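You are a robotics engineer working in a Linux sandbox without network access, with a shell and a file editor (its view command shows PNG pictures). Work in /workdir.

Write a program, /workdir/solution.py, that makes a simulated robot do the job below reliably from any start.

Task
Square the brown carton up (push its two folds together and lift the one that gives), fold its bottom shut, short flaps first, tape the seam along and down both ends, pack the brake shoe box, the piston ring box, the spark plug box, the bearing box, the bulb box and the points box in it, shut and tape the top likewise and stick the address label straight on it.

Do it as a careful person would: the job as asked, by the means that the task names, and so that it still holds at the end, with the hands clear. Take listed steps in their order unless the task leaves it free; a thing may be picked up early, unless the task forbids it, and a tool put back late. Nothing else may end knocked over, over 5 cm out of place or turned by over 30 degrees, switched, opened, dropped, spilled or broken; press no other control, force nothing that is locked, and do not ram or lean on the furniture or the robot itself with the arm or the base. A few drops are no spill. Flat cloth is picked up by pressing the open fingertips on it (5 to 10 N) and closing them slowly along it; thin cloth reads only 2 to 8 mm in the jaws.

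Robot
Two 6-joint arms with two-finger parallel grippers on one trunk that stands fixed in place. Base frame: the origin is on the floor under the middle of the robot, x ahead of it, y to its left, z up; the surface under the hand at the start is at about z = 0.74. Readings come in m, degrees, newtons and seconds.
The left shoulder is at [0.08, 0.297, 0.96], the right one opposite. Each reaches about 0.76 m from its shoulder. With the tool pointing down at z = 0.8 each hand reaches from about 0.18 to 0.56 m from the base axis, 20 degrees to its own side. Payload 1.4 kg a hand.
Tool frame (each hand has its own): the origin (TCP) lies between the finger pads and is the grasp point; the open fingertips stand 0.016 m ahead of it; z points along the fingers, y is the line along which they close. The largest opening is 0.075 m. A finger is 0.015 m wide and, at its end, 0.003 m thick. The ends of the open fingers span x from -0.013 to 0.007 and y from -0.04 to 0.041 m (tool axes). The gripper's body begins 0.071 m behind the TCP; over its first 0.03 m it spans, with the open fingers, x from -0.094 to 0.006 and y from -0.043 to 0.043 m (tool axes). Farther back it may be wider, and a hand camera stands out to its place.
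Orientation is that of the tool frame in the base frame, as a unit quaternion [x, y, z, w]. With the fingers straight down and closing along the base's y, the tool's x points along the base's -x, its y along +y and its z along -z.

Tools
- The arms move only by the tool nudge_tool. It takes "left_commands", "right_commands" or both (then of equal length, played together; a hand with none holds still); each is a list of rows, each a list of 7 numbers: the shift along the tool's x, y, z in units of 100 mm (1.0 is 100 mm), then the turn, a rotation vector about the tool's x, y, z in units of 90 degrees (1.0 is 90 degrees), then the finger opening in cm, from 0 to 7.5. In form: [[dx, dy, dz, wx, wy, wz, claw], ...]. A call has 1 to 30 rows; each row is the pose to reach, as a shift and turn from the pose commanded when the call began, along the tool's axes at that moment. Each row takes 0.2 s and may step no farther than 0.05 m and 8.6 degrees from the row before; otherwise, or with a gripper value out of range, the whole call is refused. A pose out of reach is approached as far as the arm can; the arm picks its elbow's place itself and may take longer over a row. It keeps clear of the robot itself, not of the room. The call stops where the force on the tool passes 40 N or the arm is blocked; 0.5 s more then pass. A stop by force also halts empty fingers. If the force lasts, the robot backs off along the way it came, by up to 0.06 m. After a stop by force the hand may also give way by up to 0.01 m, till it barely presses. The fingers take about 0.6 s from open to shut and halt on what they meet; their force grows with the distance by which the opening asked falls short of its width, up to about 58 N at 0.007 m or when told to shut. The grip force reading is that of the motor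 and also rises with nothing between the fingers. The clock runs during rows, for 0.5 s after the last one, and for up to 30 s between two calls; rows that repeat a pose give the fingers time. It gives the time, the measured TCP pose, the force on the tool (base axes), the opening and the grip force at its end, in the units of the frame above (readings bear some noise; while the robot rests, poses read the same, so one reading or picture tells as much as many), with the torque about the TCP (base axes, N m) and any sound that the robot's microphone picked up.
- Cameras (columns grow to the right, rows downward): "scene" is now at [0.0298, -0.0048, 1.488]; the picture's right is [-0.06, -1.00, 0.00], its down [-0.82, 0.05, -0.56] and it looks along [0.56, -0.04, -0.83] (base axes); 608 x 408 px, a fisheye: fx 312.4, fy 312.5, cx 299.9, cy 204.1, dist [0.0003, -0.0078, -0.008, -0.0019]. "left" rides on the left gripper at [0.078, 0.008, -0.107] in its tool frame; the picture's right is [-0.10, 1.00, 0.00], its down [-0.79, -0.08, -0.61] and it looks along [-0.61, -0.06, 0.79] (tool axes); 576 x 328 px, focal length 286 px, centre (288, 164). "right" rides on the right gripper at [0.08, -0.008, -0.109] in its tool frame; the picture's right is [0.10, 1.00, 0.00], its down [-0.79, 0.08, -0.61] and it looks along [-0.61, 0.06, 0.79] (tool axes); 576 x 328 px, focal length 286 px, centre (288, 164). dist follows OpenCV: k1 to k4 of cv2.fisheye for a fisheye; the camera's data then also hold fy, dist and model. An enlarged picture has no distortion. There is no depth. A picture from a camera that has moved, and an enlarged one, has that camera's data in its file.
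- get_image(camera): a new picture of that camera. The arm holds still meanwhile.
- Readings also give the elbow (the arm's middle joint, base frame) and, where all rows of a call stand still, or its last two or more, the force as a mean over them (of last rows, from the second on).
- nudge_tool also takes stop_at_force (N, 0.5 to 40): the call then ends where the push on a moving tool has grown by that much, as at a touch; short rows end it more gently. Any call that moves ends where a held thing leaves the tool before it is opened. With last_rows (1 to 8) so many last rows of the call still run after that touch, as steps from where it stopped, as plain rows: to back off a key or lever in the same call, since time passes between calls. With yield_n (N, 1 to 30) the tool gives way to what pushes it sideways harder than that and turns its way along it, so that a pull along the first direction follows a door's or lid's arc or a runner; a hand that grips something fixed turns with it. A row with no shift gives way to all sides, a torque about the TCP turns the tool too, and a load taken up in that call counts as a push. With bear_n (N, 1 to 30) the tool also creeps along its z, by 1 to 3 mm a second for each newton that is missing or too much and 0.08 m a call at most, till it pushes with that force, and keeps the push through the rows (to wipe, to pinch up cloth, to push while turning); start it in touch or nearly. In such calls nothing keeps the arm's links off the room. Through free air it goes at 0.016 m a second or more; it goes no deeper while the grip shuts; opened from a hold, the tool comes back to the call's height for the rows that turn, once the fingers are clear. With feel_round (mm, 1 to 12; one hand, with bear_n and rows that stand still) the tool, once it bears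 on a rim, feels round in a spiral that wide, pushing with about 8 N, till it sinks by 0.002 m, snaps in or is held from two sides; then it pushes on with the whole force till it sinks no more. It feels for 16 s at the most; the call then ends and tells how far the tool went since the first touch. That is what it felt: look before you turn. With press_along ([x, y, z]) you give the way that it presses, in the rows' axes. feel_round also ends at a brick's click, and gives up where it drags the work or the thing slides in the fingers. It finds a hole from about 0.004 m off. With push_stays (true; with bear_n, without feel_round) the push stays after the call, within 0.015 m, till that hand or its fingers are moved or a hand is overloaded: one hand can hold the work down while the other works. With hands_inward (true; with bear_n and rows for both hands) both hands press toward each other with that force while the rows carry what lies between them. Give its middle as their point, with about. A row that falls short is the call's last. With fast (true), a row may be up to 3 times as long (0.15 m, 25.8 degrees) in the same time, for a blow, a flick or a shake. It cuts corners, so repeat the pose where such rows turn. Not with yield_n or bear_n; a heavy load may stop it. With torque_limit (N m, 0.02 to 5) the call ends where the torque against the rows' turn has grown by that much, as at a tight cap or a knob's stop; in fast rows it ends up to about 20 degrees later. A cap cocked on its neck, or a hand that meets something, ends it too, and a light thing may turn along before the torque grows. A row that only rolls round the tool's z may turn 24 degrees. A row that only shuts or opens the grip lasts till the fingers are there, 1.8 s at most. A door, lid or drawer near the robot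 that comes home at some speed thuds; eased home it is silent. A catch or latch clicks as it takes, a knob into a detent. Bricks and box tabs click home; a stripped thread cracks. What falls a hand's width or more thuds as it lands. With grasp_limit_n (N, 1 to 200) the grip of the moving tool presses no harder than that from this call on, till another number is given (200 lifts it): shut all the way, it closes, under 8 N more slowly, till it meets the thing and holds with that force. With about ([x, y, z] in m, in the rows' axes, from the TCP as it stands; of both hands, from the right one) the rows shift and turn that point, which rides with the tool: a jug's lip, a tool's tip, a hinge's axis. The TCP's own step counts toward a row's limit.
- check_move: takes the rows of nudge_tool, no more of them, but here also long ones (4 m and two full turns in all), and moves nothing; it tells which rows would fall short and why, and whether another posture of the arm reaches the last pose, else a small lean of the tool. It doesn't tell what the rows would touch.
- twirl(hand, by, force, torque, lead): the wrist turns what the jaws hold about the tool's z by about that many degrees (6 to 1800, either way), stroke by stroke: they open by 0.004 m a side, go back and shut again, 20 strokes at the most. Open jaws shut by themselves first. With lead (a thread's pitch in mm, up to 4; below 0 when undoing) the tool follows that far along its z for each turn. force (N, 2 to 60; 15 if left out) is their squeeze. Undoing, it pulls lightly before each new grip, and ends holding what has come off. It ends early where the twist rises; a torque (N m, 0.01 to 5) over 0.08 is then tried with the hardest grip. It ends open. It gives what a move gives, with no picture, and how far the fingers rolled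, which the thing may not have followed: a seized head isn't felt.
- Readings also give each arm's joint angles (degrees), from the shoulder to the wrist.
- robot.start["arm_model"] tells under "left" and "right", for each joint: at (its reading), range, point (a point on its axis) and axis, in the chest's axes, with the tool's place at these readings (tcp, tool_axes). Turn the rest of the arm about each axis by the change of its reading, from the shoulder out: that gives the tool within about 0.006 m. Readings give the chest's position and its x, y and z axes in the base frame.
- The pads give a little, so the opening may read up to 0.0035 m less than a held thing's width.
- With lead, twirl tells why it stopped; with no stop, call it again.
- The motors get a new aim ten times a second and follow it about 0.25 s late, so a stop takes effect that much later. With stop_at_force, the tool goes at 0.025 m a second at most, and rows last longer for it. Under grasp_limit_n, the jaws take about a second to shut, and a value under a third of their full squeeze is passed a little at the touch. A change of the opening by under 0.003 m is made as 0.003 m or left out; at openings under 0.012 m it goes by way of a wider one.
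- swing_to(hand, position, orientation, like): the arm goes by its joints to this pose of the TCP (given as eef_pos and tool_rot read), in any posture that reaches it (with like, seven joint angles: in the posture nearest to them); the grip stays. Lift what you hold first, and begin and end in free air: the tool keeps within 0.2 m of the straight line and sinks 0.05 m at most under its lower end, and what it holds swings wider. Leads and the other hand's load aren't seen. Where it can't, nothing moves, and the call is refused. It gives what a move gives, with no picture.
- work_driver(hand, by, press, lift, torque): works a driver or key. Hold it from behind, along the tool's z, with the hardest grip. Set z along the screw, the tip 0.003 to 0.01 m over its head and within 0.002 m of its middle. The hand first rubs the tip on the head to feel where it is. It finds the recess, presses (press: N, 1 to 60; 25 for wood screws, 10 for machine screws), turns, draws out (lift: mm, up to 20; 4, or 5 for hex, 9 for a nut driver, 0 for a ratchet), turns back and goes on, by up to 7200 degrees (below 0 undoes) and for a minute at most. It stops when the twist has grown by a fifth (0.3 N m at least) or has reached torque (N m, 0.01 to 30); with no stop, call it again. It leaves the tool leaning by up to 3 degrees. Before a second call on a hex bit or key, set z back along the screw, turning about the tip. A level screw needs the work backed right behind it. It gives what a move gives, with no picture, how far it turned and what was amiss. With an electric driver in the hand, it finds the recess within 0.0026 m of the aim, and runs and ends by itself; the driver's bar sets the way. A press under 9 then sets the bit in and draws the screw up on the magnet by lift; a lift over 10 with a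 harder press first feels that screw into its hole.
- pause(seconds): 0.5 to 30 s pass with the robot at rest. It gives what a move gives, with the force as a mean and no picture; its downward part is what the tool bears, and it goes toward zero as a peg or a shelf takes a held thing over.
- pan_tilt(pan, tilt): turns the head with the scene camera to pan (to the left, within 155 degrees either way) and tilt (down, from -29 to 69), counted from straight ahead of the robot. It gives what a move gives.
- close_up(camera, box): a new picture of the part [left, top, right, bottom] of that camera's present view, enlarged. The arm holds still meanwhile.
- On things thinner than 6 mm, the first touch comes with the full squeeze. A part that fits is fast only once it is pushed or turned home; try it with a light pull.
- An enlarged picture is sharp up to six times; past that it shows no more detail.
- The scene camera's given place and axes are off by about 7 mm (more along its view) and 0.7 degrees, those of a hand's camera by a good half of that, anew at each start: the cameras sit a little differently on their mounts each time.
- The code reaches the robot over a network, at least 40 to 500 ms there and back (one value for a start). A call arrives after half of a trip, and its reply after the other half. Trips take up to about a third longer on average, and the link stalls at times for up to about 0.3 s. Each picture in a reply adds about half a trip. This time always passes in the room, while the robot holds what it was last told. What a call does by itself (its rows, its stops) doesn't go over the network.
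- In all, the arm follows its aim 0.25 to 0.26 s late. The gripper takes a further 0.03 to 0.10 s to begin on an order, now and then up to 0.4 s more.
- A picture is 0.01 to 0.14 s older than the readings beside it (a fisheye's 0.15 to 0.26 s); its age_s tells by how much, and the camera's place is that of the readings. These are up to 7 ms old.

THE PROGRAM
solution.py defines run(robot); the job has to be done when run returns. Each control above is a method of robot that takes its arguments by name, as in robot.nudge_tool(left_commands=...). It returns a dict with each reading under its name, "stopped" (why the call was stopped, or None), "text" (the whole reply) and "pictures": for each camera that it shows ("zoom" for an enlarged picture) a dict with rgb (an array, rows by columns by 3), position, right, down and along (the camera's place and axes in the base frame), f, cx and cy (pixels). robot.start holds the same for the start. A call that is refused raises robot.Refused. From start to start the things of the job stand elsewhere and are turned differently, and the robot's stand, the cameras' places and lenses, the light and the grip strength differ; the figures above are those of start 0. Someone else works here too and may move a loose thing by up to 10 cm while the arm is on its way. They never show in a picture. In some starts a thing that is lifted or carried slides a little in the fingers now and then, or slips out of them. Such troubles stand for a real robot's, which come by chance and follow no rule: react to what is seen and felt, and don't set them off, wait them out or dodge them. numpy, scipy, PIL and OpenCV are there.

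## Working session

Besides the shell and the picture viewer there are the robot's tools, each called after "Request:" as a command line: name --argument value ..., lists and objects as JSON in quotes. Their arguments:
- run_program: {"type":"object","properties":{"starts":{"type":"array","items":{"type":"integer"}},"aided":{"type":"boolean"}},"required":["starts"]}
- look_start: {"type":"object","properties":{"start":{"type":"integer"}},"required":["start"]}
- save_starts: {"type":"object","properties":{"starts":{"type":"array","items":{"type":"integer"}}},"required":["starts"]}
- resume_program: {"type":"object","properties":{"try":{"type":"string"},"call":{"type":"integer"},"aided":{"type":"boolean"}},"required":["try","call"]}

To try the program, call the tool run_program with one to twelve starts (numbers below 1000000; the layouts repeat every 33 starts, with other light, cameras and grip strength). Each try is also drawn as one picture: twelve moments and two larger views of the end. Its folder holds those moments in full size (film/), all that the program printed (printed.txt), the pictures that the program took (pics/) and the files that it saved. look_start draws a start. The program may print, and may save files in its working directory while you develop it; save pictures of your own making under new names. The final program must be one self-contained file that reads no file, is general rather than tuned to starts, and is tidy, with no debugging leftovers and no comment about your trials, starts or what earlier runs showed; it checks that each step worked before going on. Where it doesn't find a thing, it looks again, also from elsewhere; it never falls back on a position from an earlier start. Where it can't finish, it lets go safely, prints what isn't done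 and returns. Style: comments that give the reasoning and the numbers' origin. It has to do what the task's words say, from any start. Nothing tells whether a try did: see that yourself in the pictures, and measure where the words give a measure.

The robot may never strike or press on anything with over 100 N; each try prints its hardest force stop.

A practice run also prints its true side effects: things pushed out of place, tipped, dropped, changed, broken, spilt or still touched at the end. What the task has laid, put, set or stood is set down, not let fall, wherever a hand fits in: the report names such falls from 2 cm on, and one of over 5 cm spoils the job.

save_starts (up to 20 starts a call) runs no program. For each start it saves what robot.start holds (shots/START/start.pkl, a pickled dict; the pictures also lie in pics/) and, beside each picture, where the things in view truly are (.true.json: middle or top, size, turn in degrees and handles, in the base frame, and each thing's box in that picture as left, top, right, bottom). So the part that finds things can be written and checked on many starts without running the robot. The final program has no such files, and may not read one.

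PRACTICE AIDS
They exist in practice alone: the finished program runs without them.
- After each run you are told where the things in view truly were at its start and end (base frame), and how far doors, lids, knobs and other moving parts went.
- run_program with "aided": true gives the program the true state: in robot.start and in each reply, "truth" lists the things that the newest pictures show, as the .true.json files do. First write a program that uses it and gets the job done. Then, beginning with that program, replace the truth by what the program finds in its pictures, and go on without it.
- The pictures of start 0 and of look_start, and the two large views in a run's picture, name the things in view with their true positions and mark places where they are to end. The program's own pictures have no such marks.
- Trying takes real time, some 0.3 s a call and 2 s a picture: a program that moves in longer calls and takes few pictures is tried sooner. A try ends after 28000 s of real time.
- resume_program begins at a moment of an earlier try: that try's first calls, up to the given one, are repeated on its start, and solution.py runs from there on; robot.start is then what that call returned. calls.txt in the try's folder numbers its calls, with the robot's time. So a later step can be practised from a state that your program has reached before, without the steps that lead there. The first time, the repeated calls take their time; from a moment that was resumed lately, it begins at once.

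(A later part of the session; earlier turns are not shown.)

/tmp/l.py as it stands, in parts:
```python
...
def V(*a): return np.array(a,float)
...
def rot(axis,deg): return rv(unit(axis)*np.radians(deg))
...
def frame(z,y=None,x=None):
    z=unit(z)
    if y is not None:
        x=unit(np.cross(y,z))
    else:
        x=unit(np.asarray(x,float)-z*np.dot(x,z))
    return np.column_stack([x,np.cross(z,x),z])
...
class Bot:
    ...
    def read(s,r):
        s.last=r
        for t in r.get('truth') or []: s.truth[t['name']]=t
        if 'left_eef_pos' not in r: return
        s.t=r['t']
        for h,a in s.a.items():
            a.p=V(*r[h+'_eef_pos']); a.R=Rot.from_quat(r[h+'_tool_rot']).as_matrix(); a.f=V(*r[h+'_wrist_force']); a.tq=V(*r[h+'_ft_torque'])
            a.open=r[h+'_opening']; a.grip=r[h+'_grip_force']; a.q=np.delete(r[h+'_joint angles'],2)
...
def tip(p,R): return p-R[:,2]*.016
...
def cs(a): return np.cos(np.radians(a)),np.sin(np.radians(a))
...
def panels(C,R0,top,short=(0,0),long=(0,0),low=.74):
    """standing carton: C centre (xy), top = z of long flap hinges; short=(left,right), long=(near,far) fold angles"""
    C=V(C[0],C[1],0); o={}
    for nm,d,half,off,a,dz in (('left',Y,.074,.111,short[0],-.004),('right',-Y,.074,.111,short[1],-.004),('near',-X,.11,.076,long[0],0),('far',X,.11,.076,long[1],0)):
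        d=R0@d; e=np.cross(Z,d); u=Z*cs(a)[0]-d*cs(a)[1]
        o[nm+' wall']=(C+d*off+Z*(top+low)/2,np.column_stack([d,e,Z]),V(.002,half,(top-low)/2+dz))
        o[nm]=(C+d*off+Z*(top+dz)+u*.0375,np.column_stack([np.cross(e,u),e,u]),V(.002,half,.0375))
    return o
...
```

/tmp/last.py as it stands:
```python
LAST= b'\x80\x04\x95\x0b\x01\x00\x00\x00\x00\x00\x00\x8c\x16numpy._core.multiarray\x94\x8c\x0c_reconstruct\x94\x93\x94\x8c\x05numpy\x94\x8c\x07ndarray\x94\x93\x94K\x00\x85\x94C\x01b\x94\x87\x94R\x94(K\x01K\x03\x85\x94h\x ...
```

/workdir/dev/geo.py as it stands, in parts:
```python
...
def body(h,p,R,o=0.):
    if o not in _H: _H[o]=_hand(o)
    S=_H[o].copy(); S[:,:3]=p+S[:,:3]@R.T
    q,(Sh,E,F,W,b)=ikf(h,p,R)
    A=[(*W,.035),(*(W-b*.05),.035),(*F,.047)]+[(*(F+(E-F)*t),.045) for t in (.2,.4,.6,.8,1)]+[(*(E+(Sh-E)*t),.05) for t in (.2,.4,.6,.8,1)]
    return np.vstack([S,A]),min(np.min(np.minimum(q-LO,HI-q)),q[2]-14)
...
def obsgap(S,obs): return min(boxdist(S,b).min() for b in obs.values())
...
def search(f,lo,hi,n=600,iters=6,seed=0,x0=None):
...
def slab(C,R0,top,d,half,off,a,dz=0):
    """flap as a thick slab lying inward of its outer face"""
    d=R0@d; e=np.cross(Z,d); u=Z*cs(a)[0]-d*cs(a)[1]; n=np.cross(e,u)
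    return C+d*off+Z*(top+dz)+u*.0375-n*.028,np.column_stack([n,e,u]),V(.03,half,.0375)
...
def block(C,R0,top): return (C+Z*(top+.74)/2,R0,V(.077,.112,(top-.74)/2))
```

```bash
cd /workdir/dev; cat >> geo.py <<'E'
def jaw_R(d,gam,psi,kap,sg):
    e=np.cross(Z,d); w=-d*cs(gam)[1]+Z*cs(gam)[0]; z=-d*cs(gam)[0]-Z*cs(gam)[1]
    T=rot(z,kap); w=T@w
    return frame(rot(w,psi)@z,y=w*sg),w
E
cat > t1.py <<'E'
for f in ('lib0','lib1','geo'): exec(open(f'/workdir/dev/{f}.py').read())
import sys
WS=[(V(x,y,0),top) for x,y,top in ((.35,0,.917),(.35,.07,.85),(.47,0,.917),(.47,0,.85),(.47,.07,.917),(.35,.07,.917),(.35,0,.85))]
for yaw,D,off,half in eval(sys.argv[1]):
 R0=rot(Z,yaw)
 for h,s in (('left',1),('right',-1)):
  for sg in (1,-1):
    def f(x,det=False):
        o=[];d=R0@D*s
        for gam,out,hh,ang in ((38,.065,0,0),(38,0,0,39),(52,0,-.015,62)):
          R,w=jaw_R(d,gam,x[0],x[1],sg)
          for C,top in WS:
            S,m=body(h,tip(C+d*(off+.003+out)+np.cross(Z,d)*x[2]*s+Z*(top+hh)+w*.039,R),R,.075)
            if m<-5 and not det: return m/15-5
            obs={0:block(C,R0,top),1:slab(C,R0,top,D*s,half,off,0 if ang==0 else ang+5)}
            if D[1]: pn=panels(C,R0,top); obs.update({2:pn['near'],3:pn['far']})
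            o.append((m/15,obsgap(S[18:],obs)/.008,(((S[12:,:3]-C)@(rot(Z,20 if D[0] else 0)@d))-S[12:,3]).min()/.015+(D[0]>0)*.5))
        o=np.min(o,0); return o if det else min(o)+.05*sum(np.minimum(o,2))-abs(x[1])*.01-abs(x[2])*5
    P,F=search(f,(-70,-25,-.0),(70,25,.0),100,5); print(yaw,D,h,sg,np.round(P[0],2),f(P[0],True).round(1))
E
python3 t1.py "[(65,X,.076,.11)]" >/tmp/a & python3 t1.py "[(15,Y,.111,.074),(0,Y,.111,.074)]"; wait; cat /tmp/a
```

```text
15 [0. 1. 0.] left 1 [ 18.11 -25.     0.  ] [-0.2 -0.2  2. ]
15 [0. 1. 0.] left -1 [ 2.02 -1.62  0.  ] [2.2 2.2 4.2]
15 [0. 1. 0.] right 1 [-30.3   11.71   0.  ] [2.8 2.8 3.9]
15 [0. 1. 0.] right -1 [-67.96  23.88   0.  ] [-0.3 -3.4 -2. ]
0 [0. 1. 0.] left 1 [ 64.47 -16.01   0.  ] [-0.3 -2.2 -1.3]
0 [0. 1. 0.] left -1 [ 18.26 -13.69   0.  ] [2.6 3.  4.1]
0 [0. 1. 0.] right 1 [-15.14   7.18   0.  ] [2.7 3.4 4.1]
0 [0. 1. 0.] right -1 [-60.05   8.49   0.  ] [-0.3 -1.2 -0.3]
65 [1. 0. 0.] left 1 [ 60.63 -19.56   0.  ] [-1.3 -3.  -1.2]
65 [1. 0. 0.] left -1 [33.84 -4.77  0.  ] [2.2 2.9 2.2]
65 [1. 0. 0.] right 1 [15.16  0.98  0.  ] [2.4 3.1 2.4]
65 [1. 0. 0.] right -1 [ 4.09 25.    0.  ] [1.  3.4 1.3]
```

```bash
cd /workdir/dev; ls -la; cat mk.sh; cat lib0.py
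```

```text
total 120
drwxr-xr-x 2 agent agent  4096 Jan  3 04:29 .
drwxr-xr-x 8 agent agent  4096 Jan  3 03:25 ..
-rw-r--r-- 1 agent agent   468 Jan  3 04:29 crop.py
-rw-r--r-- 1 agent agent   564 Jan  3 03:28 e1.py
-rw-r--r-- 1 agent agent  1440 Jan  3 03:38 e2.py
-rw-r--r-- 1 agent agent   759 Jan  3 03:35 e3.py
-rw-r--r-- 1 agent agent   942 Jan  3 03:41 e4.py
-rw-r--r-- 1 agent agent   901 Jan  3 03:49 e5.py
-rw-r--r-- 1 agent agent   778 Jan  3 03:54 e6.py
-rw-r--r-- 1 agent agent   749 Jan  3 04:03 g1.py
-rw-r--r-- 1 agent agent   990 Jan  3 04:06 g2.py
-rw-r--r-- 1 agent agent   633 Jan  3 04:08 g3.py
-rw-r--r-- 1 agent agent   481 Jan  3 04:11 g4.py
-rw-r--r-- 1 agent agent   865 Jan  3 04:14 g5.py
-rw-r--r-- 1 agent agent  1190 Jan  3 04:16 g6.py
-rw-r--r-- 1 agent agent  3632 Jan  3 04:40 geo.py
-rw-r--r-- 1 agent agent   282 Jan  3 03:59 gun0.py
-rw-r--r-- 1 agent agent  3962 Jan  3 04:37 h1.py
-rw-r--r-- 1 agent agent   348 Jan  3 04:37 h2.py
-rw-r--r-- 1 agent agent  2377 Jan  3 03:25 kin.py
-rw-r--r-- 1 agent agent   291 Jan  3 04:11 last.py
-rw-r--r-- 1 agent agent 10409 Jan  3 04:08 lib0.py
-rw-r--r-- 1 agent agent  2646 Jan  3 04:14 lib1.py
-rwxr-xr-x 1 agent agent    55 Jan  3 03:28 mk.sh
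-rw-r--r-- 1 agent agent   718 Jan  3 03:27 mont.py
-rw-r--r-- 1 agent agent  1173 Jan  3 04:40 t1.py
-rw-r--r-- 1 agent agent  1220 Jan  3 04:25 t2.py
-rw-r--r-- 1 agent agent  1058 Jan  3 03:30 vis.py
#!/bin/bash
cd /workdir/dev; cat "$@" > ../solution.py
import numpy as np, cv2, pickle
from scipy.spatial.transform import Rotation as Rot
np.set_printoptions(precision=4,suppress=True,linewidth=160)
LO=np.array([-148,-88,2,-88,2,-118.]);HI=np.array([173,118,175,88,178,118.])
X,Y,Z=np.eye(3)
def V(*a): return np.array(a,float)
def unit(v): v=np.asarray(v,float); return v/np.linalg.norm(v)
def rv(v): return Rot.from_rotvec(v).as_matrix()
def rot(axis,deg): return rv(unit(axis)*np.radians(deg))
def logR(R): return Rot.from_matrix(R).as_rotvec()
def frame(z,y=None,x=None):
    z=unit(z)
    if y is not None:
        x=unit(np.cross(y,z))
    else:
        x=unit(np.asarray(x,float)-z*np.dot(x,z))
    return np.column_stack([x,np.cross(z,x),z])
DOWN=np.diag([-1.,1,-1])
def model(hand):
    s=1 if hand=='left' else -1
    P=np.array([[.06,.3*s,0],[.08,.3*s,0],[.08,.3*s,.264],[.02,.3*s,.509],[.02,.3*s,.583],[.02,.3*s,.583]])+[0,0,.96]
    A=np.array([[0,0,-s],[0,1,0],[0,1,0],[0,1,0],[-s,0,0],[0,1,0.]])
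    tcp=np.array([.064,.1337*s,.583+.96]); R=np.array([[1,0,0],[0,0,-s],[0,s,0.]])
    return P,A,tcp,R
def rod(a,t):
    K=np.array([[0,-a[2],a[1]],[a[2],0,-a[0]],[-a[1],a[0],0]]); return np.eye(3)+np.sin(t)*K+(1-np.cos(t))*K@K
def fk(hand,q,links=False):
    P,A,t,R=model(hand); q=np.radians(q)
    for j in range(5,-1,-1):
        r=rod(A[j],q[j]); t=P[j]+r@(t-P[j]); R=r@R
        P[j+1:]=P[j]+(P[j+1:]-P[j])@r.T
    return (t,R,P) if links else (t,R)
def ik(hand,p,R):
    s=1 if hand=='left' else -1
    W=np.asarray(p)+R@np.array([-.044,0,-.1663])
    d=W-np.array([.06,.3*s,.96]); a=np.arctan2(d[1],d[0]); q0=-s*a
    Rz=rod(Z,-a); d=Rz@d; Rl=Rz@R; z=Rl[:,2]
    q4=np.arccos(np.clip(-s*z[1],-1,1))
    pit=np.arctan2(z[0],z[2])
    e=np.array([np.sin(pit),np.cos(pit)])
    w=np.array([d[0]-.02,d[2]])-.074*e
    L1=.264;L2=np.hypot(.06,.245);off=np.arctan2(.06,.245)
    c=(w@w-L1*L1-L2*L2)/(2*L1*L2)
    if abs(c)>1: return None
    el=np.arccos(c)
    q1=np.arctan2(w[0],w[1])-np.arctan2(L2*np.sin(el),L1+L2*np.cos(el))
    q2=el+off; q3=pit-q1-q2; q3=(q3+np.pi)%(2*np.pi)-np.pi
    R0=rod(Y,pit)@rod(-s*X,q4)@np.array([[1,0,0],[0,0,-s],[0,s,0.]])
    D=R0.T@Rl; q5=-s*np.arctan2(D[1,0],D[0,0])
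    return np.degrees([q0,q1,q2,q3,q4,q5])
def margin(hand,p,R):
    q=ik(hand,p,R)
    if q is None: return -99
    return min(np.min(np.minimum(q-LO,HI-q)),q[2]-14)
class Arm:
    pass
class Bot:
    def __init__(s,robot):
        s.r=robot; s.a={h:Arm() for h in ('left','right')}; s.L=s.a['left']; s.Rt=s.a['right']
        s.truth={}
        s.read(robot.start)
        for h,a in s.a.items(): a.cp=a.p.copy(); a.cR=a.R.copy(); a.cg=a.open*100 if a.grip<3 else 0; a.name=h
    def read(s,r):
        s.last=r
        for t in r.get('truth') or []: s.truth[t['name']]=t
        if 'left_eef_pos' not in r: return
        s.t=r['t']
        for h,a in s.a.items():
            a.p=V(*r[h+'_eef_pos']); a.R=Rot.from_quat(r[h+'_tool_rot']).as_matrix(); a.f=V(*r[h+'_wrist_force']); a.tq=V(*r[h+'_ft_torque'])
            a.open=r[h+'_opening']; a.grip=r[h+'_grip_force']; a.q=np.delete(r[h+'_joint angles'],2)
    def notes(s,r):
        keys=('t:','left_','right_','chest','head pan','stops so far')
        return [l for l in r['text'].split('\n') if not l.startswith(keys) and 'joints allow' not in l]
    def send(s,paths,**kw):
        n=len(next(iter(paths.values())))
        for k in range(0,n,30):
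            args={}
            for h,P in paths.items():
                a=s.a[h]
                args[h+'_commands']=[[float(v) for v in (*(a.cR.T@(p-a.cp)*10),*(logR(a.cR.T@R)/(np.pi/2)),np.clip(g,0,7.5))] for p,R,g in P[k:k+30]]
            r=s.r.nudge_tool(**args,**kw); s.read(r)
            for h,P in paths.items():
                a=s.a[h]; a.cp,a.cR,a.cg=P[k:k+30][-1]
                if not r['stopped']:
                    with open('log.pkl','ab') as f: pickle.dump((h,s.t,a.cp,a.cR,a.p,a.R,a.q,a.f,a.tq),f)
            nt=s.notes(r)
            if nt: print('  NOTE',s.t,nt)
            if r['stopped'] or 'bear_n' in kw or 'yield_n' in kw:
                for h in paths: a=s.a[h]; a.cp=a.p.copy(); a.cR=a.R.copy()
                if r['stopped']: return r
        return r
    def go(s,left=None,right=None,v=.03,w=7.,hold=0,**kw):
        """each: list of waypoints (p,R,g), None entries keep"""
        W={h:(x if isinstance(x,list) else [x]) for h,x in (('left',left),('right',right)) if x is not None}
        cur={h:(s.a[h].cp,s.a[h].cR,s.a[h].cg) for h in W}; paths={h:[] for h in W}
        for i in range(len(next(iter(W.values())))):
            nxt={h:tuple(c if x is None else (np.asarray(x,float) if j<2 else x) for j,(c,x) in enumerate(zip(cur[h],(tuple(W[h][i])+(None,None))[:3]))) for h in W}
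            n=max(max(int(np.ceil(max(np.linalg.norm(nxt[h][0]-cur[h][0])/v,np.degrees(np.linalg.norm(logR(cur[h][1].T@nxt[h][1])))/w)-1e-6)) for h in W),1)
            for h in W:
                d=logR(cur[h][1].T@nxt[h][1])
                for k in range(1,n+1): paths[h].append((cur[h][0]+(nxt[h][0]-cur[h][0])*k/n,cur[h][1]@rv(d*k/n),nxt[h][2]))
            cur=nxt
        for h in W:
            paths[h]+=[paths[h][-1]]*hold
            m=min(margin(h,p,R) for p,R,g in paths[h])
            if m<1: print('  MARGIN',h,m,paths[h][-1][0])
        return s.send(paths,**kw)
    def joint(s,h,p,R,g=None):
        a=s.a[h]; q0=ik(h,a.cp,a.cR); q1=ik(h,p,R); g=a.cg if g is None else g
        return s.go(**{h:[fk(h,q0+(q1-q0)*k/8)+(g,) for k in range(1,9)]},v=.04,w=8)
    def pic(s,cam):
        r=s.r.get_image(camera=cam); s.read(r); return r['pictures'][cam]
    def zoom(s,cam,box):
        r=s.r.close_up(camera=cam,box=[int(b) for b in box]); s.read(r); return r['pictures']['zoom']
    def st(s,tag='',hs='lr'):
        for h,a in s.a.items():
            if h[0] in hs: print(f'{tag} t={s.t} {h[0]} p={a.p} err={np.round((a.p-a.cp)*1e3,1)} rerr={np.round(np.degrees(logR(a.R@a.cR.T)),1)} F={a.f} T={a.tq} op={a.open} gr={a.grip}')
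CAMP={'left':V(.078,.008,-.107),'right':V(.08,-.008,-.109)}
CAMR={'left':frame([-.61,-.06,.79],x=[-.1,1,0]),'right':frame([-.61,.06,.79],x=[.1,1,0])}
def lookpose(h,eye,target,best=True):
    """tool pose that puts the camera at eye looking at target (upper half of the picture), best joint margin"""
    out=[]
    d=unit(np.asarray(target)-eye)
    for ro in range(0,360,10):
        Rc=frame(d,x=np.cross(d,V(.01,.02,1)))@rot(Z,ro)@rot(X,-12)
        R=Rc@CAMR[h].T; p=eye-R@CAMP[h]
        out.append((min(margin(h,p,R),25)-0.02*abs(np.degrees(np.linalg.norm(logR(R@DOWN.T)))),p,R))
    m,p,R=max(out,key=lambda o:o[0]); return p,R
def project(P,cam):
    d=np.asarray(P,float)-cam['position']; x=d@cam['right'];y=d@cam['down'];z=d@cam['along']
    if cam.get('model')=='fisheye':
        r=np.hypot(x,y); t=np.arctan2(r,z); k=cam['dist']; td=t*(1+k[0]*t**2+k[1]*t**4+k[2]*t**6+k[3]*t**8)
        return np.stack([cam['cx']+cam['f']*td*x/r,cam['cy']+cam['fy']*td*y/r],-1)
    return np.stack([cam['cx']+cam['f']*x/z,cam['cy']+cam['f']*y/z],-1)
def ray(uv,cam):
    uv=np.asarray(uv,float); x=(uv[...,0]-cam['cx'])/cam['f']; y=(uv[...,1]-cam['cy'])/cam.get('fy',cam['f'])
    if cam.get('model')=='fisheye':
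        td=np.hypot(x,y); t=td.copy(); k=cam['dist']
        for _ in range(6): t=td/(1+k[0]*t**2+k[1]*t**4+k[2]*t**6+k[3]*t**8)
        sc=np.tan(t)/np.maximum(td,1e-9); x=x*sc;y=y*sc
    return x[...,None]*cam['right']+y[...,None]*cam['down']+cam['along']
def onz(uv,cam,z):
    d=ray(uv,cam); return cam['position']+d*((z-cam['position'][2])/d[...,2])[...,None]
def zoom_at(B,cam,P,size):
    c=B.pic(cam) if cam!='scene' or not hasattr(B,'scam') else B.scam
    if cam=='scene': B.scam=c
    u=project(P,c); r=size/2*c['f']/np.linalg.norm(np.asarray(P)-c['position'])
    H,W=c['rgb'].shape[:2]
    return B.zoom(cam,[max(0,u[0]-r),max(0,u[1]-r),min(W,u[0]+r),min(H,u[1]+r)])

def tr(B,tag='',full=False):
    T={t['name']:t for t in B.last.get('truth') or []}
    o=[]
    for n,t in T.items():
        if n=='brown carton': o.append(f"C{t['centre']} y{t['yaw']} t{t['tilt']}")
        elif n.startswith('brown carton') and 'now' in t: o.append(''.join(w[0] for w in n.split()[2:])+('=%g'%t['now']))
    print(tag,B.t,' '.join(o))
def tip(p,R): return p-R[:,2]*.016
def cf(B):
    T=B.truth['brown carton']; c=V(*T['centre']); R0=rot(Z,T['yaw']+90); c[2]=.74
    return c,R0,R0[:,0],R0[:,1]
def cs(a): return np.cos(np.radians(a)),np.sin(np.radians(a))
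def hull(h,p,R,o=0.):
    S=[]
    for z,xb,t in ((.016,-.006,.003),(.004,-.015,.004),(-.008,-.025,.006),(-.02,-.035,.01),(-.033,-.048,.014),(-.045,-.07,.019),(-.056,-.094,.023)):
        for x in np.linspace(xb,.006,3):
            for sg in (1,-1): S+=[(x,sg*(o/2+t),z,0),(x,sg*o/2,z,0)]
    for x in (-.094,-.044,.006):
        for y in (-.043,0,.043): S+=[(x,y,-.066,0),(x,y,-.095,0)]
    S+=[(-.044,0,z,.03) for z in (-.11,-.135)]+[(.086,0,-.122,.018),(.05,0,-.124,.007),(.02,0,-.124,.007)]
    S=np.array(S); S[:,:3]=p+S[:,:3]@R.T
    q=ik(h,p,R)
    if q is not None:
        _,_,P=fk(h,q,True); W=P[4]; e=unit(W-P[3]); n=unit(np.cross(Z,P[1]-P[0])); b=np.cross(n,e)
        A=[(*W,.035),(*(W-b*.05),.035),(*P[3],.047)]
        A+=[(*(P[3]+(P[2]-P[3])*t),.042) for t in (.25,.5,.75,1)]
        S=np.vstack([S,A])
    return S
def boxdist(S,box):
    c,R,hs=box; d=np.abs((S[:,:3]-c)@R)-hs
    return np.linalg.norm(np.maximum(d,0),axis=1)+np.minimum(d.max(1),0)-S[:,3]
def panels(C,R0,top,short=(0,0),long=(0,0),low=.74):
    """standing carton: C centre (xy), top = z of long flap hinges; short=(left,right), long=(near,far) fold angles"""
    C=V(C[0],C[1],0); o={}
    for nm,d,half,off,a,dz in (('left',Y,.074,.111,short[0],-.004),('right',-Y,.074,.111,short[1],-.004),('near',-X,.11,.076,long[0],0),('far',X,.11,.076,long[1],0)):
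        d=R0@d; e=np.cross(Z,d); u=Z*cs(a)[0]-d*cs(a)[1]
        o[nm+' wall']=(C+d*off+Z*(top+low)/2,np.column_stack([d,e,Z]),V(.002,half,(top-low)/2+dz))
        o[nm]=(C+d*off+Z*(top+dz)+u*.0375,np.column_stack([np.cross(e,u),e,u]),V(.002,half,.0375))
    return o
def clear(h,p,R,obs,o=0.,skip=0):
    S=hull(h,p,R,o)[skip:]; return min((round(float(boxdist(S,b).min())*1e3),n) for n,b in obs.items())
def cf2(B):
    l=V(*B.truth['brown carton left wall']['centre']); r=V(*B.truth['brown carton right wall']['centre'])
    ay=unit((l-r)*[1,1,0]); ax=np.cross(ay,Z); C=(l+r)/2; top=C[2]+.051; C[2]=0
    return C,np.column_stack([ax,ay,Z]),ax,ay,top
```

```bash
cd /workdir/dev; cat lib1.py; cat geo.py
```

```text
def ortho(cam,z,c,half,res=.001):
    n=int(half/res); a=np.arange(n,-n,-1)*res
    P=np.stack([*np.meshgrid(c[0]+a,c[1]+a,indexing='ij'),np.full((2*n,2*n),z)],-1)
    uv=project(P,cam).astype('f4')
    return cv2.remap(cam['rgb'],uv[...,0],uv[...,1],cv2.INTER_LINEAR),P
def hsv(im):
    h=cv2.cvtColor(cv2.GaussianBlur(im,(0,0),1),cv2.COLOR_RGB2HSV).astype(float); return (h[...,0]*2+60)%360-60,h[...,1]/255,h[...,2]/255
def blobs(m,amin):
    n,L,st,_=cv2.connectedComponentsWithStats(m.astype('u1')); return [L==i for i in np.argsort(-st[:,4]) if i>0 and st[i,4]>=amin]
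def find_gun(cam,c):
    im,P=ortho(cam,.775,c,.25); h,s,v=hsv(im); out={}
    for b in blobs((abs(h)<14)&(s>.5)&(v>.25),900):
        p=P[b][:,:2]; m=p.mean(0); w,e=np.linalg.eigh(np.cov((p-m).T)); L=np.sqrt(12*w)
        if L[1]>.09 and L[0]<.05: out['handle']=(m,e[:,1],L)
        elif L[1]<.08 and L[0]>.04:
            p=onz(project(V(*m,.775),cam),cam,.796); out['hub']=(p[:2],L)
    print(out)
    m,u,_=out['handle']; hub=out['hub'][0]; u=u*np.sign(u@(hub-m))
    return V(*m,.769),np.degrees(np.arctan2(u[1],u[0])),V(*hub,.769)
def gunR(Hd,lam):
    c,s=cs(lam); u=-c*Z-s*Hd; v=-(c*Hd-s*Z); return np.column_stack([u,v,np.cross(u,v)])
def gripR(tau,flip):
    c,s=cs(tau); return frame([s,0,-c],y=[0,-1 if flip else 1,0])
def hdir(a): return V(*cs(a),0)
ROLLER=V(.1415,-.05,0); GRIP=V(-.05,-.016,0)
def gun_tool(P,H,lam,tau=0,grip=GRIP):
    G=gunR(hdir(H),lam); return P+G@(grip-ROLLER),G@gripR(tau,1)
def roller_of(a,tau=15,grip=GRIP):
    G=a.R@gripR(tau,1).T; return a.p+G@(ROLLER-grip),G
def gt(B,tag):
    P,G=roller_of(B.Rt); a=B.Rt; qc=ik('right',a.cp,a.cR)
    print(tag,B.t,'roller',np.round(P,3),'lam %.1f'%np.degrees(np.arcsin(G[2,1])),'lean %.1f'%np.degrees(np.arcsin(G[2,2])),'dq',np.round(a.q-qc,1),'F',a.f,'T',a.tq,a.open,[(t['centre'],t['handles']) for t in B.last.get('truth') or [] if 'gun' in t['name']])
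KJ=V(80,80,80,10,10,10)
def axes_of(h,q):
    P,A,t,R=model(h); q=np.radians(q); A=A.astype(float)
    for j in range(5,-1,-1):
        r=rod(A[j],q[j]); P[j+1:]=P[j]+(P[j+1:]-P[j])@r.T; A[j+1:]=A[j+1:]@r.T
    return P,A
def torques(h,q,loads):
    P,A=axes_of(h,q); return sum(np.einsum('ij,ij->i',A,np.cross(at-P,F)) for at,F in loads)
def give(h,q,loads): return np.degrees(torques(h,q,loads)/KJ)
COM=V(.04,0,0)
def gun_cmd(P,H,lam,push=V(0,0,0),tau=15,grip=GRIP):
    p,R=gun_tool(P,H,lam,tau,grip); q=ik('right',p,R); G=gunR(hdir(H),lam)
    return fk('right',q+give('right',q,[(P+G@(COM-ROLLER),Z*4.3),(P,push)]))+(0,)
def pushed(h,p,R,F,at=None):
    q=ik(h,p,R); return fk(h,q+give(h,q,[(p+R[:,2]*.016 if at is None else at,F)]))
import math
def ikf(hand,p,R):
    """fast ik, also returns joint points"""
    s=1 if hand=='left' else -1
    W=p+R@WR; dx=W[0]-.06; dy=W[1]-.3*s; a=math.atan2(dy,dx); ca,sa=math.cos(a),math.sin(a)
    Rl=np.array([[ca,sa,0],[-sa,ca,0],[0,0,1]])@R
    q4=math.acos(max(-1,min(1,-s*Rl[1,2]))); pit=math.atan2(Rl[0,2],Rl[2,2]); e0,e1=math.sin(pit),math.cos(pit)
    w0=math.hypot(dx,dy)-.02-.074*e0; w1=W[2]-.96-.074*e1
    c=(w0*w0+w1*w1-.264**2-.25224**2)/(2*.264*.25224); over=max(0,c-1); el=math.acos(max(-1,min(1,c)))
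    q1=math.atan2(w0,w1)-math.atan2(.25224*math.sin(el),.264+.25224*math.cos(el)); q2=el+.24017-over*3
    q3=(pit-q1-q2+math.pi)%(2*math.pi)-math.pi
    xl=np.array([e1,0,-e0]); q5=-s*math.atan2(-xl@Rl[:,1],xl@Rl[:,0])
    q=np.degrees([-s*a,q1,q2,q3,q4,q5]); r=V(ca,sa,0); S=V(.06,.3*s,.96)+r*.02
    E=S+.264*(r*math.sin(q1)+Z*math.cos(q1)); e=r*e0+Z*e1
    return q,(S,E,W-.074*e,W,np.cross(V(-sa,ca,0),e))
WR=V(-.044,0,-.1663)
def _hand(o):
    S=[]
    for z,xb,t in ((.016,-.006,.003),(.004,-.015,.004),(-.008,-.025,.006),(-.02,-.035,.01),(-.033,-.048,.014),(-.045,-.07,.019),(-.056,-.094,.023)):
        for x in np.linspace(xb,.006,3):
            for sg in (1,-1): S+=[(x,sg*(o/2+t),z,0)]
    for x in (-.094,-.044,.006):
        for y in (-1,0,1): S+=[(x,y*max(.043,o/2+.026),-.066,0),(x,y*.043,-.095,0)]
    S+=[(-.044,0,-.08,.03)]+[(-.044,0,z,.03) for z in (-.11,-.135)]+[(.086,0,-.122,.018),(.05,0,-.124,.007),(.02,0,-.124,.007)]
    return np.array(S)
_H={}
def body(h,p,R,o=0.):
    if o not in _H: _H[o]=_hand(o)
    S=_H[o].copy(); S[:,:3]=p+S[:,:3]@R.T
    q,(Sh,E,F,W,b)=ikf(h,p,R)
    A=[(*W,.035),(*(W-b*.05),.035),(*F,.047)]+[(*(F+(E-F)*t),.045) for t in (.2,.4,.6,.8,1)]+[(*(E+(Sh-E)*t),.05) for t in (.2,.4,.6,.8,1)]
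    return np.vstack([S,A]),min(np.min(np.minimum(q-LO,HI-q)),q[2]-14)
from scipy.spatial.distance import cdist
def gap(A,B): return (cdist(A[:,:3],B[:,:3])-A[:,3:]-B[:,3]).min()
GUN=np.array([(u,-.016,0,.017) for u in np.linspace(-.14,-.04,6)]+[(.037+.03*cs(a)[0],.009+.03*cs(a)[1],0,.03) for a in range(0,360,45)]+[(.1415,-.05,w,.012) for w in (-.016,0,.016)]+[(.11,-.025,w,.018) for w in (-.012,.012)])
def gunbody(P,G):
    S=GUN.copy(); S[:,:3]=P+(S[:,:3]-ROLLER)@G.T; return S
def obsgap(S,obs): return min(boxdist(S,b).min() for b in obs.values())
def ypr(a,b,c):
    """azimuth the tool points to, tilt from down, roll"""
    return rot(Z,a)@rot(Y,-b)@DOWN@rot(Z,c)
def search(f,lo,hi,n=600,iters=6,seed=0,x0=None):
    rng=np.random.default_rng(seed); lo=np.array(lo,float);hi=np.array(hi,float)
    P=rng.uniform(lo,hi,(n,len(lo)))
    if x0 is not None: P[0]=x0
    F=np.array([f(x) for x in P])
    for it in range(iters):
        k=np.argsort(-F)[:12]; P=P[k];F=F[k]
        N=np.clip(P[rng.integers(0,6 if it>2 else 12,n//4)]+rng.normal(0,1,(n//4,len(lo)))*(hi-lo)*.1*.65**it,lo,hi)
        P=np.vstack([P,N]);F=np.r_[F,[f(x) for x in N]]
    k=np.argsort(-F)[:3]; return P[k],F[k]
def slab(C,R0,top,d,half,off,a,dz=0):
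    """flap as a thick slab lying inward of its outer face"""
    d=R0@d; e=np.cross(Z,d); u=Z*cs(a)[0]-d*cs(a)[1]; n=np.cross(e,u)
    return C+d*off+Z*(top+dz)+u*.0375-n*.028,np.column_stack([n,e,u]),V(.03,half,.0375)
def flap_pt(C,R0,top,d,off,a,r,along=0):
    e=R0@np.cross(Z,d); d=R0@d; u=Z*cs(a)[0]-d*cs(a)[1]; n=Z*cs(a)[1]+d*cs(a)[0]
    return C+d*off+e*along+Z*top+u*r+n*.004
def block(C,R0,top): return (C+Z*(top+.74)/2,R0,V(.077,.112,(top-.74)/2))
def jaw_R(d,gam,psi,kap,sg):
    e=np.cross(Z,d); w=-d*cs(gam)[1]+Z*cs(gam)[0]; z=-d*cs(gam)[0]-Z*cs(gam)[1]
    T=rot(z,kap); w=T@w
    return frame(rot(w,psi)@z,y=w*sg),w
```

```bash
cd /workdir/dev; cat h1.py; echo ------; cat h2.py; echo -----; cat last.py mont.py crop.py
```

```text
HS=(('left',1),('right',-1))
def lerp(a,b,t): return np.array(a,float)+(np.array(b,float)-a)*t
def turn_short(B,C,y0,C1,y1,top):
    def pose(s,t,half,F=0,up=0):
        R0=rot(Z,y0+(y1-y0)*t); R=rot(Z,(y0+(y1-y0)*t)*.5)@rot(Y,-25)@rot(X,-s*50)@DOWN@rot(Z,s*-20); h='left' if s>0 else 'right'
        return pushed(h,tip(lerp(C,C1,t)+R0[:,1]*s*half+Z*(top-.035+up),R),R,-R0[:,1]*s*F)+(0,)
    B.go(**{h:[pose(s,0,.16,up=.04),pose(s,0,.13)] for h,s in HS})
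    B.go(**{h:[pose(s,0,.113),pose(s,0,.113,3),pose(s,.5,.113,3),pose(s,1,.113,3),pose(s,1,.113,3),pose(s,1,.135)] for h,s in HS},v=.008,w=3)
    B.go(**{h:pose(s,1,.17,up=.08) for h,s in HS})
def turn_long(B,C,y0,C1,y1,top):
    def pose(s,t,half,up=0):
        y=y0+(y1-y0)*t; R0=rot(Z,y); k=(y-20)/48
        R=ypr(*(lerp((-89,61,-100),(-90,45,-97),k) if s>0 else lerp((0,45,45),(45,42,56),k)))
        return tip(lerp(C,C1,t)+R0@V(half,.08,0)*s+Z*(top-.03+up),R),R,0
    def pre(s):
        p,R,g=pose(s,0,.105,.06); return p+rot(Z,y0)[:,1]*s*.08,R,g
    for h,s in HS: B.joint(h,*pre(s))
    B.go(**{h:pose(s,0,.105) for h,s in HS})
    B.go(**{h:[pose(s,t,.078) for t in np.linspace(0,1,5)] for h,s in HS},v=.008,w=3,hold=2)
    B.go(**{h:[pose(s,1,.11),pose(s,1,.125,.07)] for h,s in HS})
def long_flaps(B,C,R0,top):
    def pose(s,a,out=0,F=0):
        k=np.clip(a/88,0,1); R=ypr(*(lerp((-76,52,-117),(-75,49,-92),k) if s>0 else lerp((83,44,124),(86,47,86),k)))
        n=Z*cs(a)[1]+R0[:,0]*s*cs(a)[0]; return pushed('left' if s>0 else 'right',tip(flap_pt(C,R0,top,X*s,.076,a,.05)+out,R),R,-n*F)+(0,)
    for h,s in HS: B.joint(h,*pose(s,0,R0[:,0]*s*.05))
    B.go(**{h:[pose(s,a,F=np.interp(a,[-10,20,90],[0,3,5])) for a in np.linspace(-10,90,9)] for h,s in HS},v=.012,hold=18); B.pic('scene'); tr(B,'held'); B.st()
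    B.go(**{h:[pose(s,a) for a in (80,50,20)]+[pose(s,20,R0[:,0]*s*.05+Z*.04)] for h,s in HS},v=.02); B.pic('scene'); tr(B,'free')
def state(B):
    B.pic('scene'); T=B.truth['brown carton inside']; R0=rot(Z,T['yaw']+90); tr(B); print(T)
    return V(*T['top'][:2],0),T['yaw']+90,R0
def sf_pose(C,R0,top,s,a,F=0,r=.054):
    h='left' if s>0 else 'right'; g=np.interp(a,[0,60,100,150],[55,38,18,2]); b=np.interp(a,[0,100],[25,14] if s<0 else [-10,8])
    R=R0@rot(Y,-b)@rot(X,-s*g)@DOWN
    d=R0[:,1]*s; n=Z*cs(a)[1]+d*cs(a)[0]
    return pushed(h,tip(flap_pt(C,R0,top-.004,Y*s,.111,a,r)-R0[:,0]*.022,R),R,-n*F)+(0,)
def short_flaps(B,C,R0,top,a0=-25):
    def arc(A,F=0,**k): B.go(**{h:[sf_pose(C,R0,top,s,a,F) for a in A] for h,s in HS},**k)
    for h,s in HS: B.joint(h,*sf_pose(C,R0,top,s,a0))
    arc(np.linspace(a0+10,154,10),3.5,v=.02); B.read(B.r.pause(seconds=4)); B.pic('scene'); tr(B,'deep'); B.st()
    arc(np.linspace(150,45,6),v=.02); tr(B,'back')
    B.go(**{h:(B.a[h].cp+R0[:,1]*s*.06+Z*.04,) for h,s in HS})
def lf_R(s,a):
    k=np.clip(a/88,0,1); return ypr(*(lerp((-76,52,-117),(-75,49,-92),k) if s>0 else lerp((83,44,124),(86,47,86),k)))
HN={1:'left',-1:'right'}
def press(s,P,R,F=V(0,0,0),g=0): return pushed(HN[s],tip(P,R),R,F)+(g,)
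def fold_long(B,C,R0,top,s,first):
    d=R0[:,0]*s; back=C-d*.08+Z*(top-.012); Rb=lf_R(-s,0)
    def pt(a,r): return flap_pt(C,R0,top,X*s,.076,a,r)
    A={HN[s]:press(s,pt(0,.058)+d*.03,lf_R(s,0)),HN[-s]:press(-s,back-d*.03,Rb)}
    if first:
        for h in A: B.joint(h,*A[h])
    B.go(**A)
    P=[];Q=[]
    for a,r,F in ((0,.058,0),(8,.058,7),(20,.06,8),(35,.062,7),(50,.058,6),(70,.054,6),(90,.05,6)):
        n=Z*cs(a)[1]+d*cs(a)[0]; dn=Z*F*.3*cs(a)[0]
        P.append(press(s,pt(a,r),lf_R(s,a),-n*F-dn)); Q.append(press(-s,back,Rb,d*F*cs(a)[0]))
    B.go(**{HN[s]:P,HN[-s]:Q},v=.008,hold=15); B.pic('scene'); tr(B,'held')
    B.go(**{HN[s]:[press(s,pt(a,.055),lf_R(s,a)) for a in (70,45,20)]+[press(s,pt(0,.058)+d*.03,lf_R(s,0))],HN[-s]:[press(-s,back-d*.03,Rb)]*4},v=.02); tr(B,'free')
def hold1(C,R0,top,up=0,F=0,a=.07):
    R=R0@ypr(-90,42,0); return pushed('left',tip(C+R0[:,1]*a+Z*(top+.003+up),R),R,-Z*F)+(7.5,)
------
def run(robot):
    B=Bot(robot); top=.917; C,y,R0=state(B)
    fold_long(B,C,R0,top,1,True); C,y,R0=state(B)
    fold_long(B,C,R0,top,-1,False); C,y,R0=state(B)
    B.joint('right',V(.3,-.3,.98),DOWN,6)
    B.joint('left',*hold1(C,R0,top,.09)); B.go(left=hold1(C,R0,top,.04)); B.go(left=hold1(C,R0,top,0,10),v=.008,hold=3); B.st('','l'); state(B)
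-----
import pickle,sys
def recs(run):
    o=[]
    with open(f'/workdir/runs/{run}/log.pkl','rb') as f:
        while 1:
            try: o.append(pickle.load(f))
            except EOFError: return o
if __name__=='__main__':
    r=recs(sys.argv[1])[-1]; print('LAST=',pickle.dumps((r[2],r[3])))
import sys
from PIL import Image,ImageDraw
def mont(files,out,cols=3,w=608):
    ims=[Image.open(f).convert('RGB') for f in files]
    ims=[i.resize((w,int(i.height*w/i.width)),Image.LANCZOS) if i.width!=w else i for i in ims]
    rows=[ims[i:i+cols] for i in range(0,len(ims),cols)]
    H=sum(max(i.height for i in r) for r in rows)
    M=Image.new('RGB',(w*min(cols,len(ims)),H));y=0;k=0;d=ImageDraw.Draw(M)
    for r in rows:
        for j,i in enumerate(r):
            M.paste(i,(j*w,y)); d.text((j*w+3,y+3),files[k].split('/')[-1][:-4],fill=(255,255,0));k+=1
        y+=max(i.height for i in r)
    M.save(out)
if __name__=='__main__':
    mont(sys.argv[3:],'/workdir/v/m.png',int(sys.argv[1]),int(sys.argv[2]))
import sys
from PIL import Image,ImageDraw
b=eval(sys.argv[1]); cols=int(sys.argv[2]); w=int(sys.argv[3]); fs=sys.argv[4:]
h=int(w*(b[3]-b[1])/(b[2]-b[0])); M=Image.new('RGB',(w*min(cols,len(fs)),h*((len(fs)-1)//cols+1))); d=ImageDraw.Draw(M)
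for i,f in enumerate(fs):
    M.paste(Image.open(f).convert('RGB').crop(b).resize((w,h),Image.LANCZOS),(i%cols*w,i//cols*h)); d.text((i%cols*w+2,i//cols*h+2),f.split('/')[-1][:-4],fill=(255,255,0))
M.save('/workdir/v/m.png')
```

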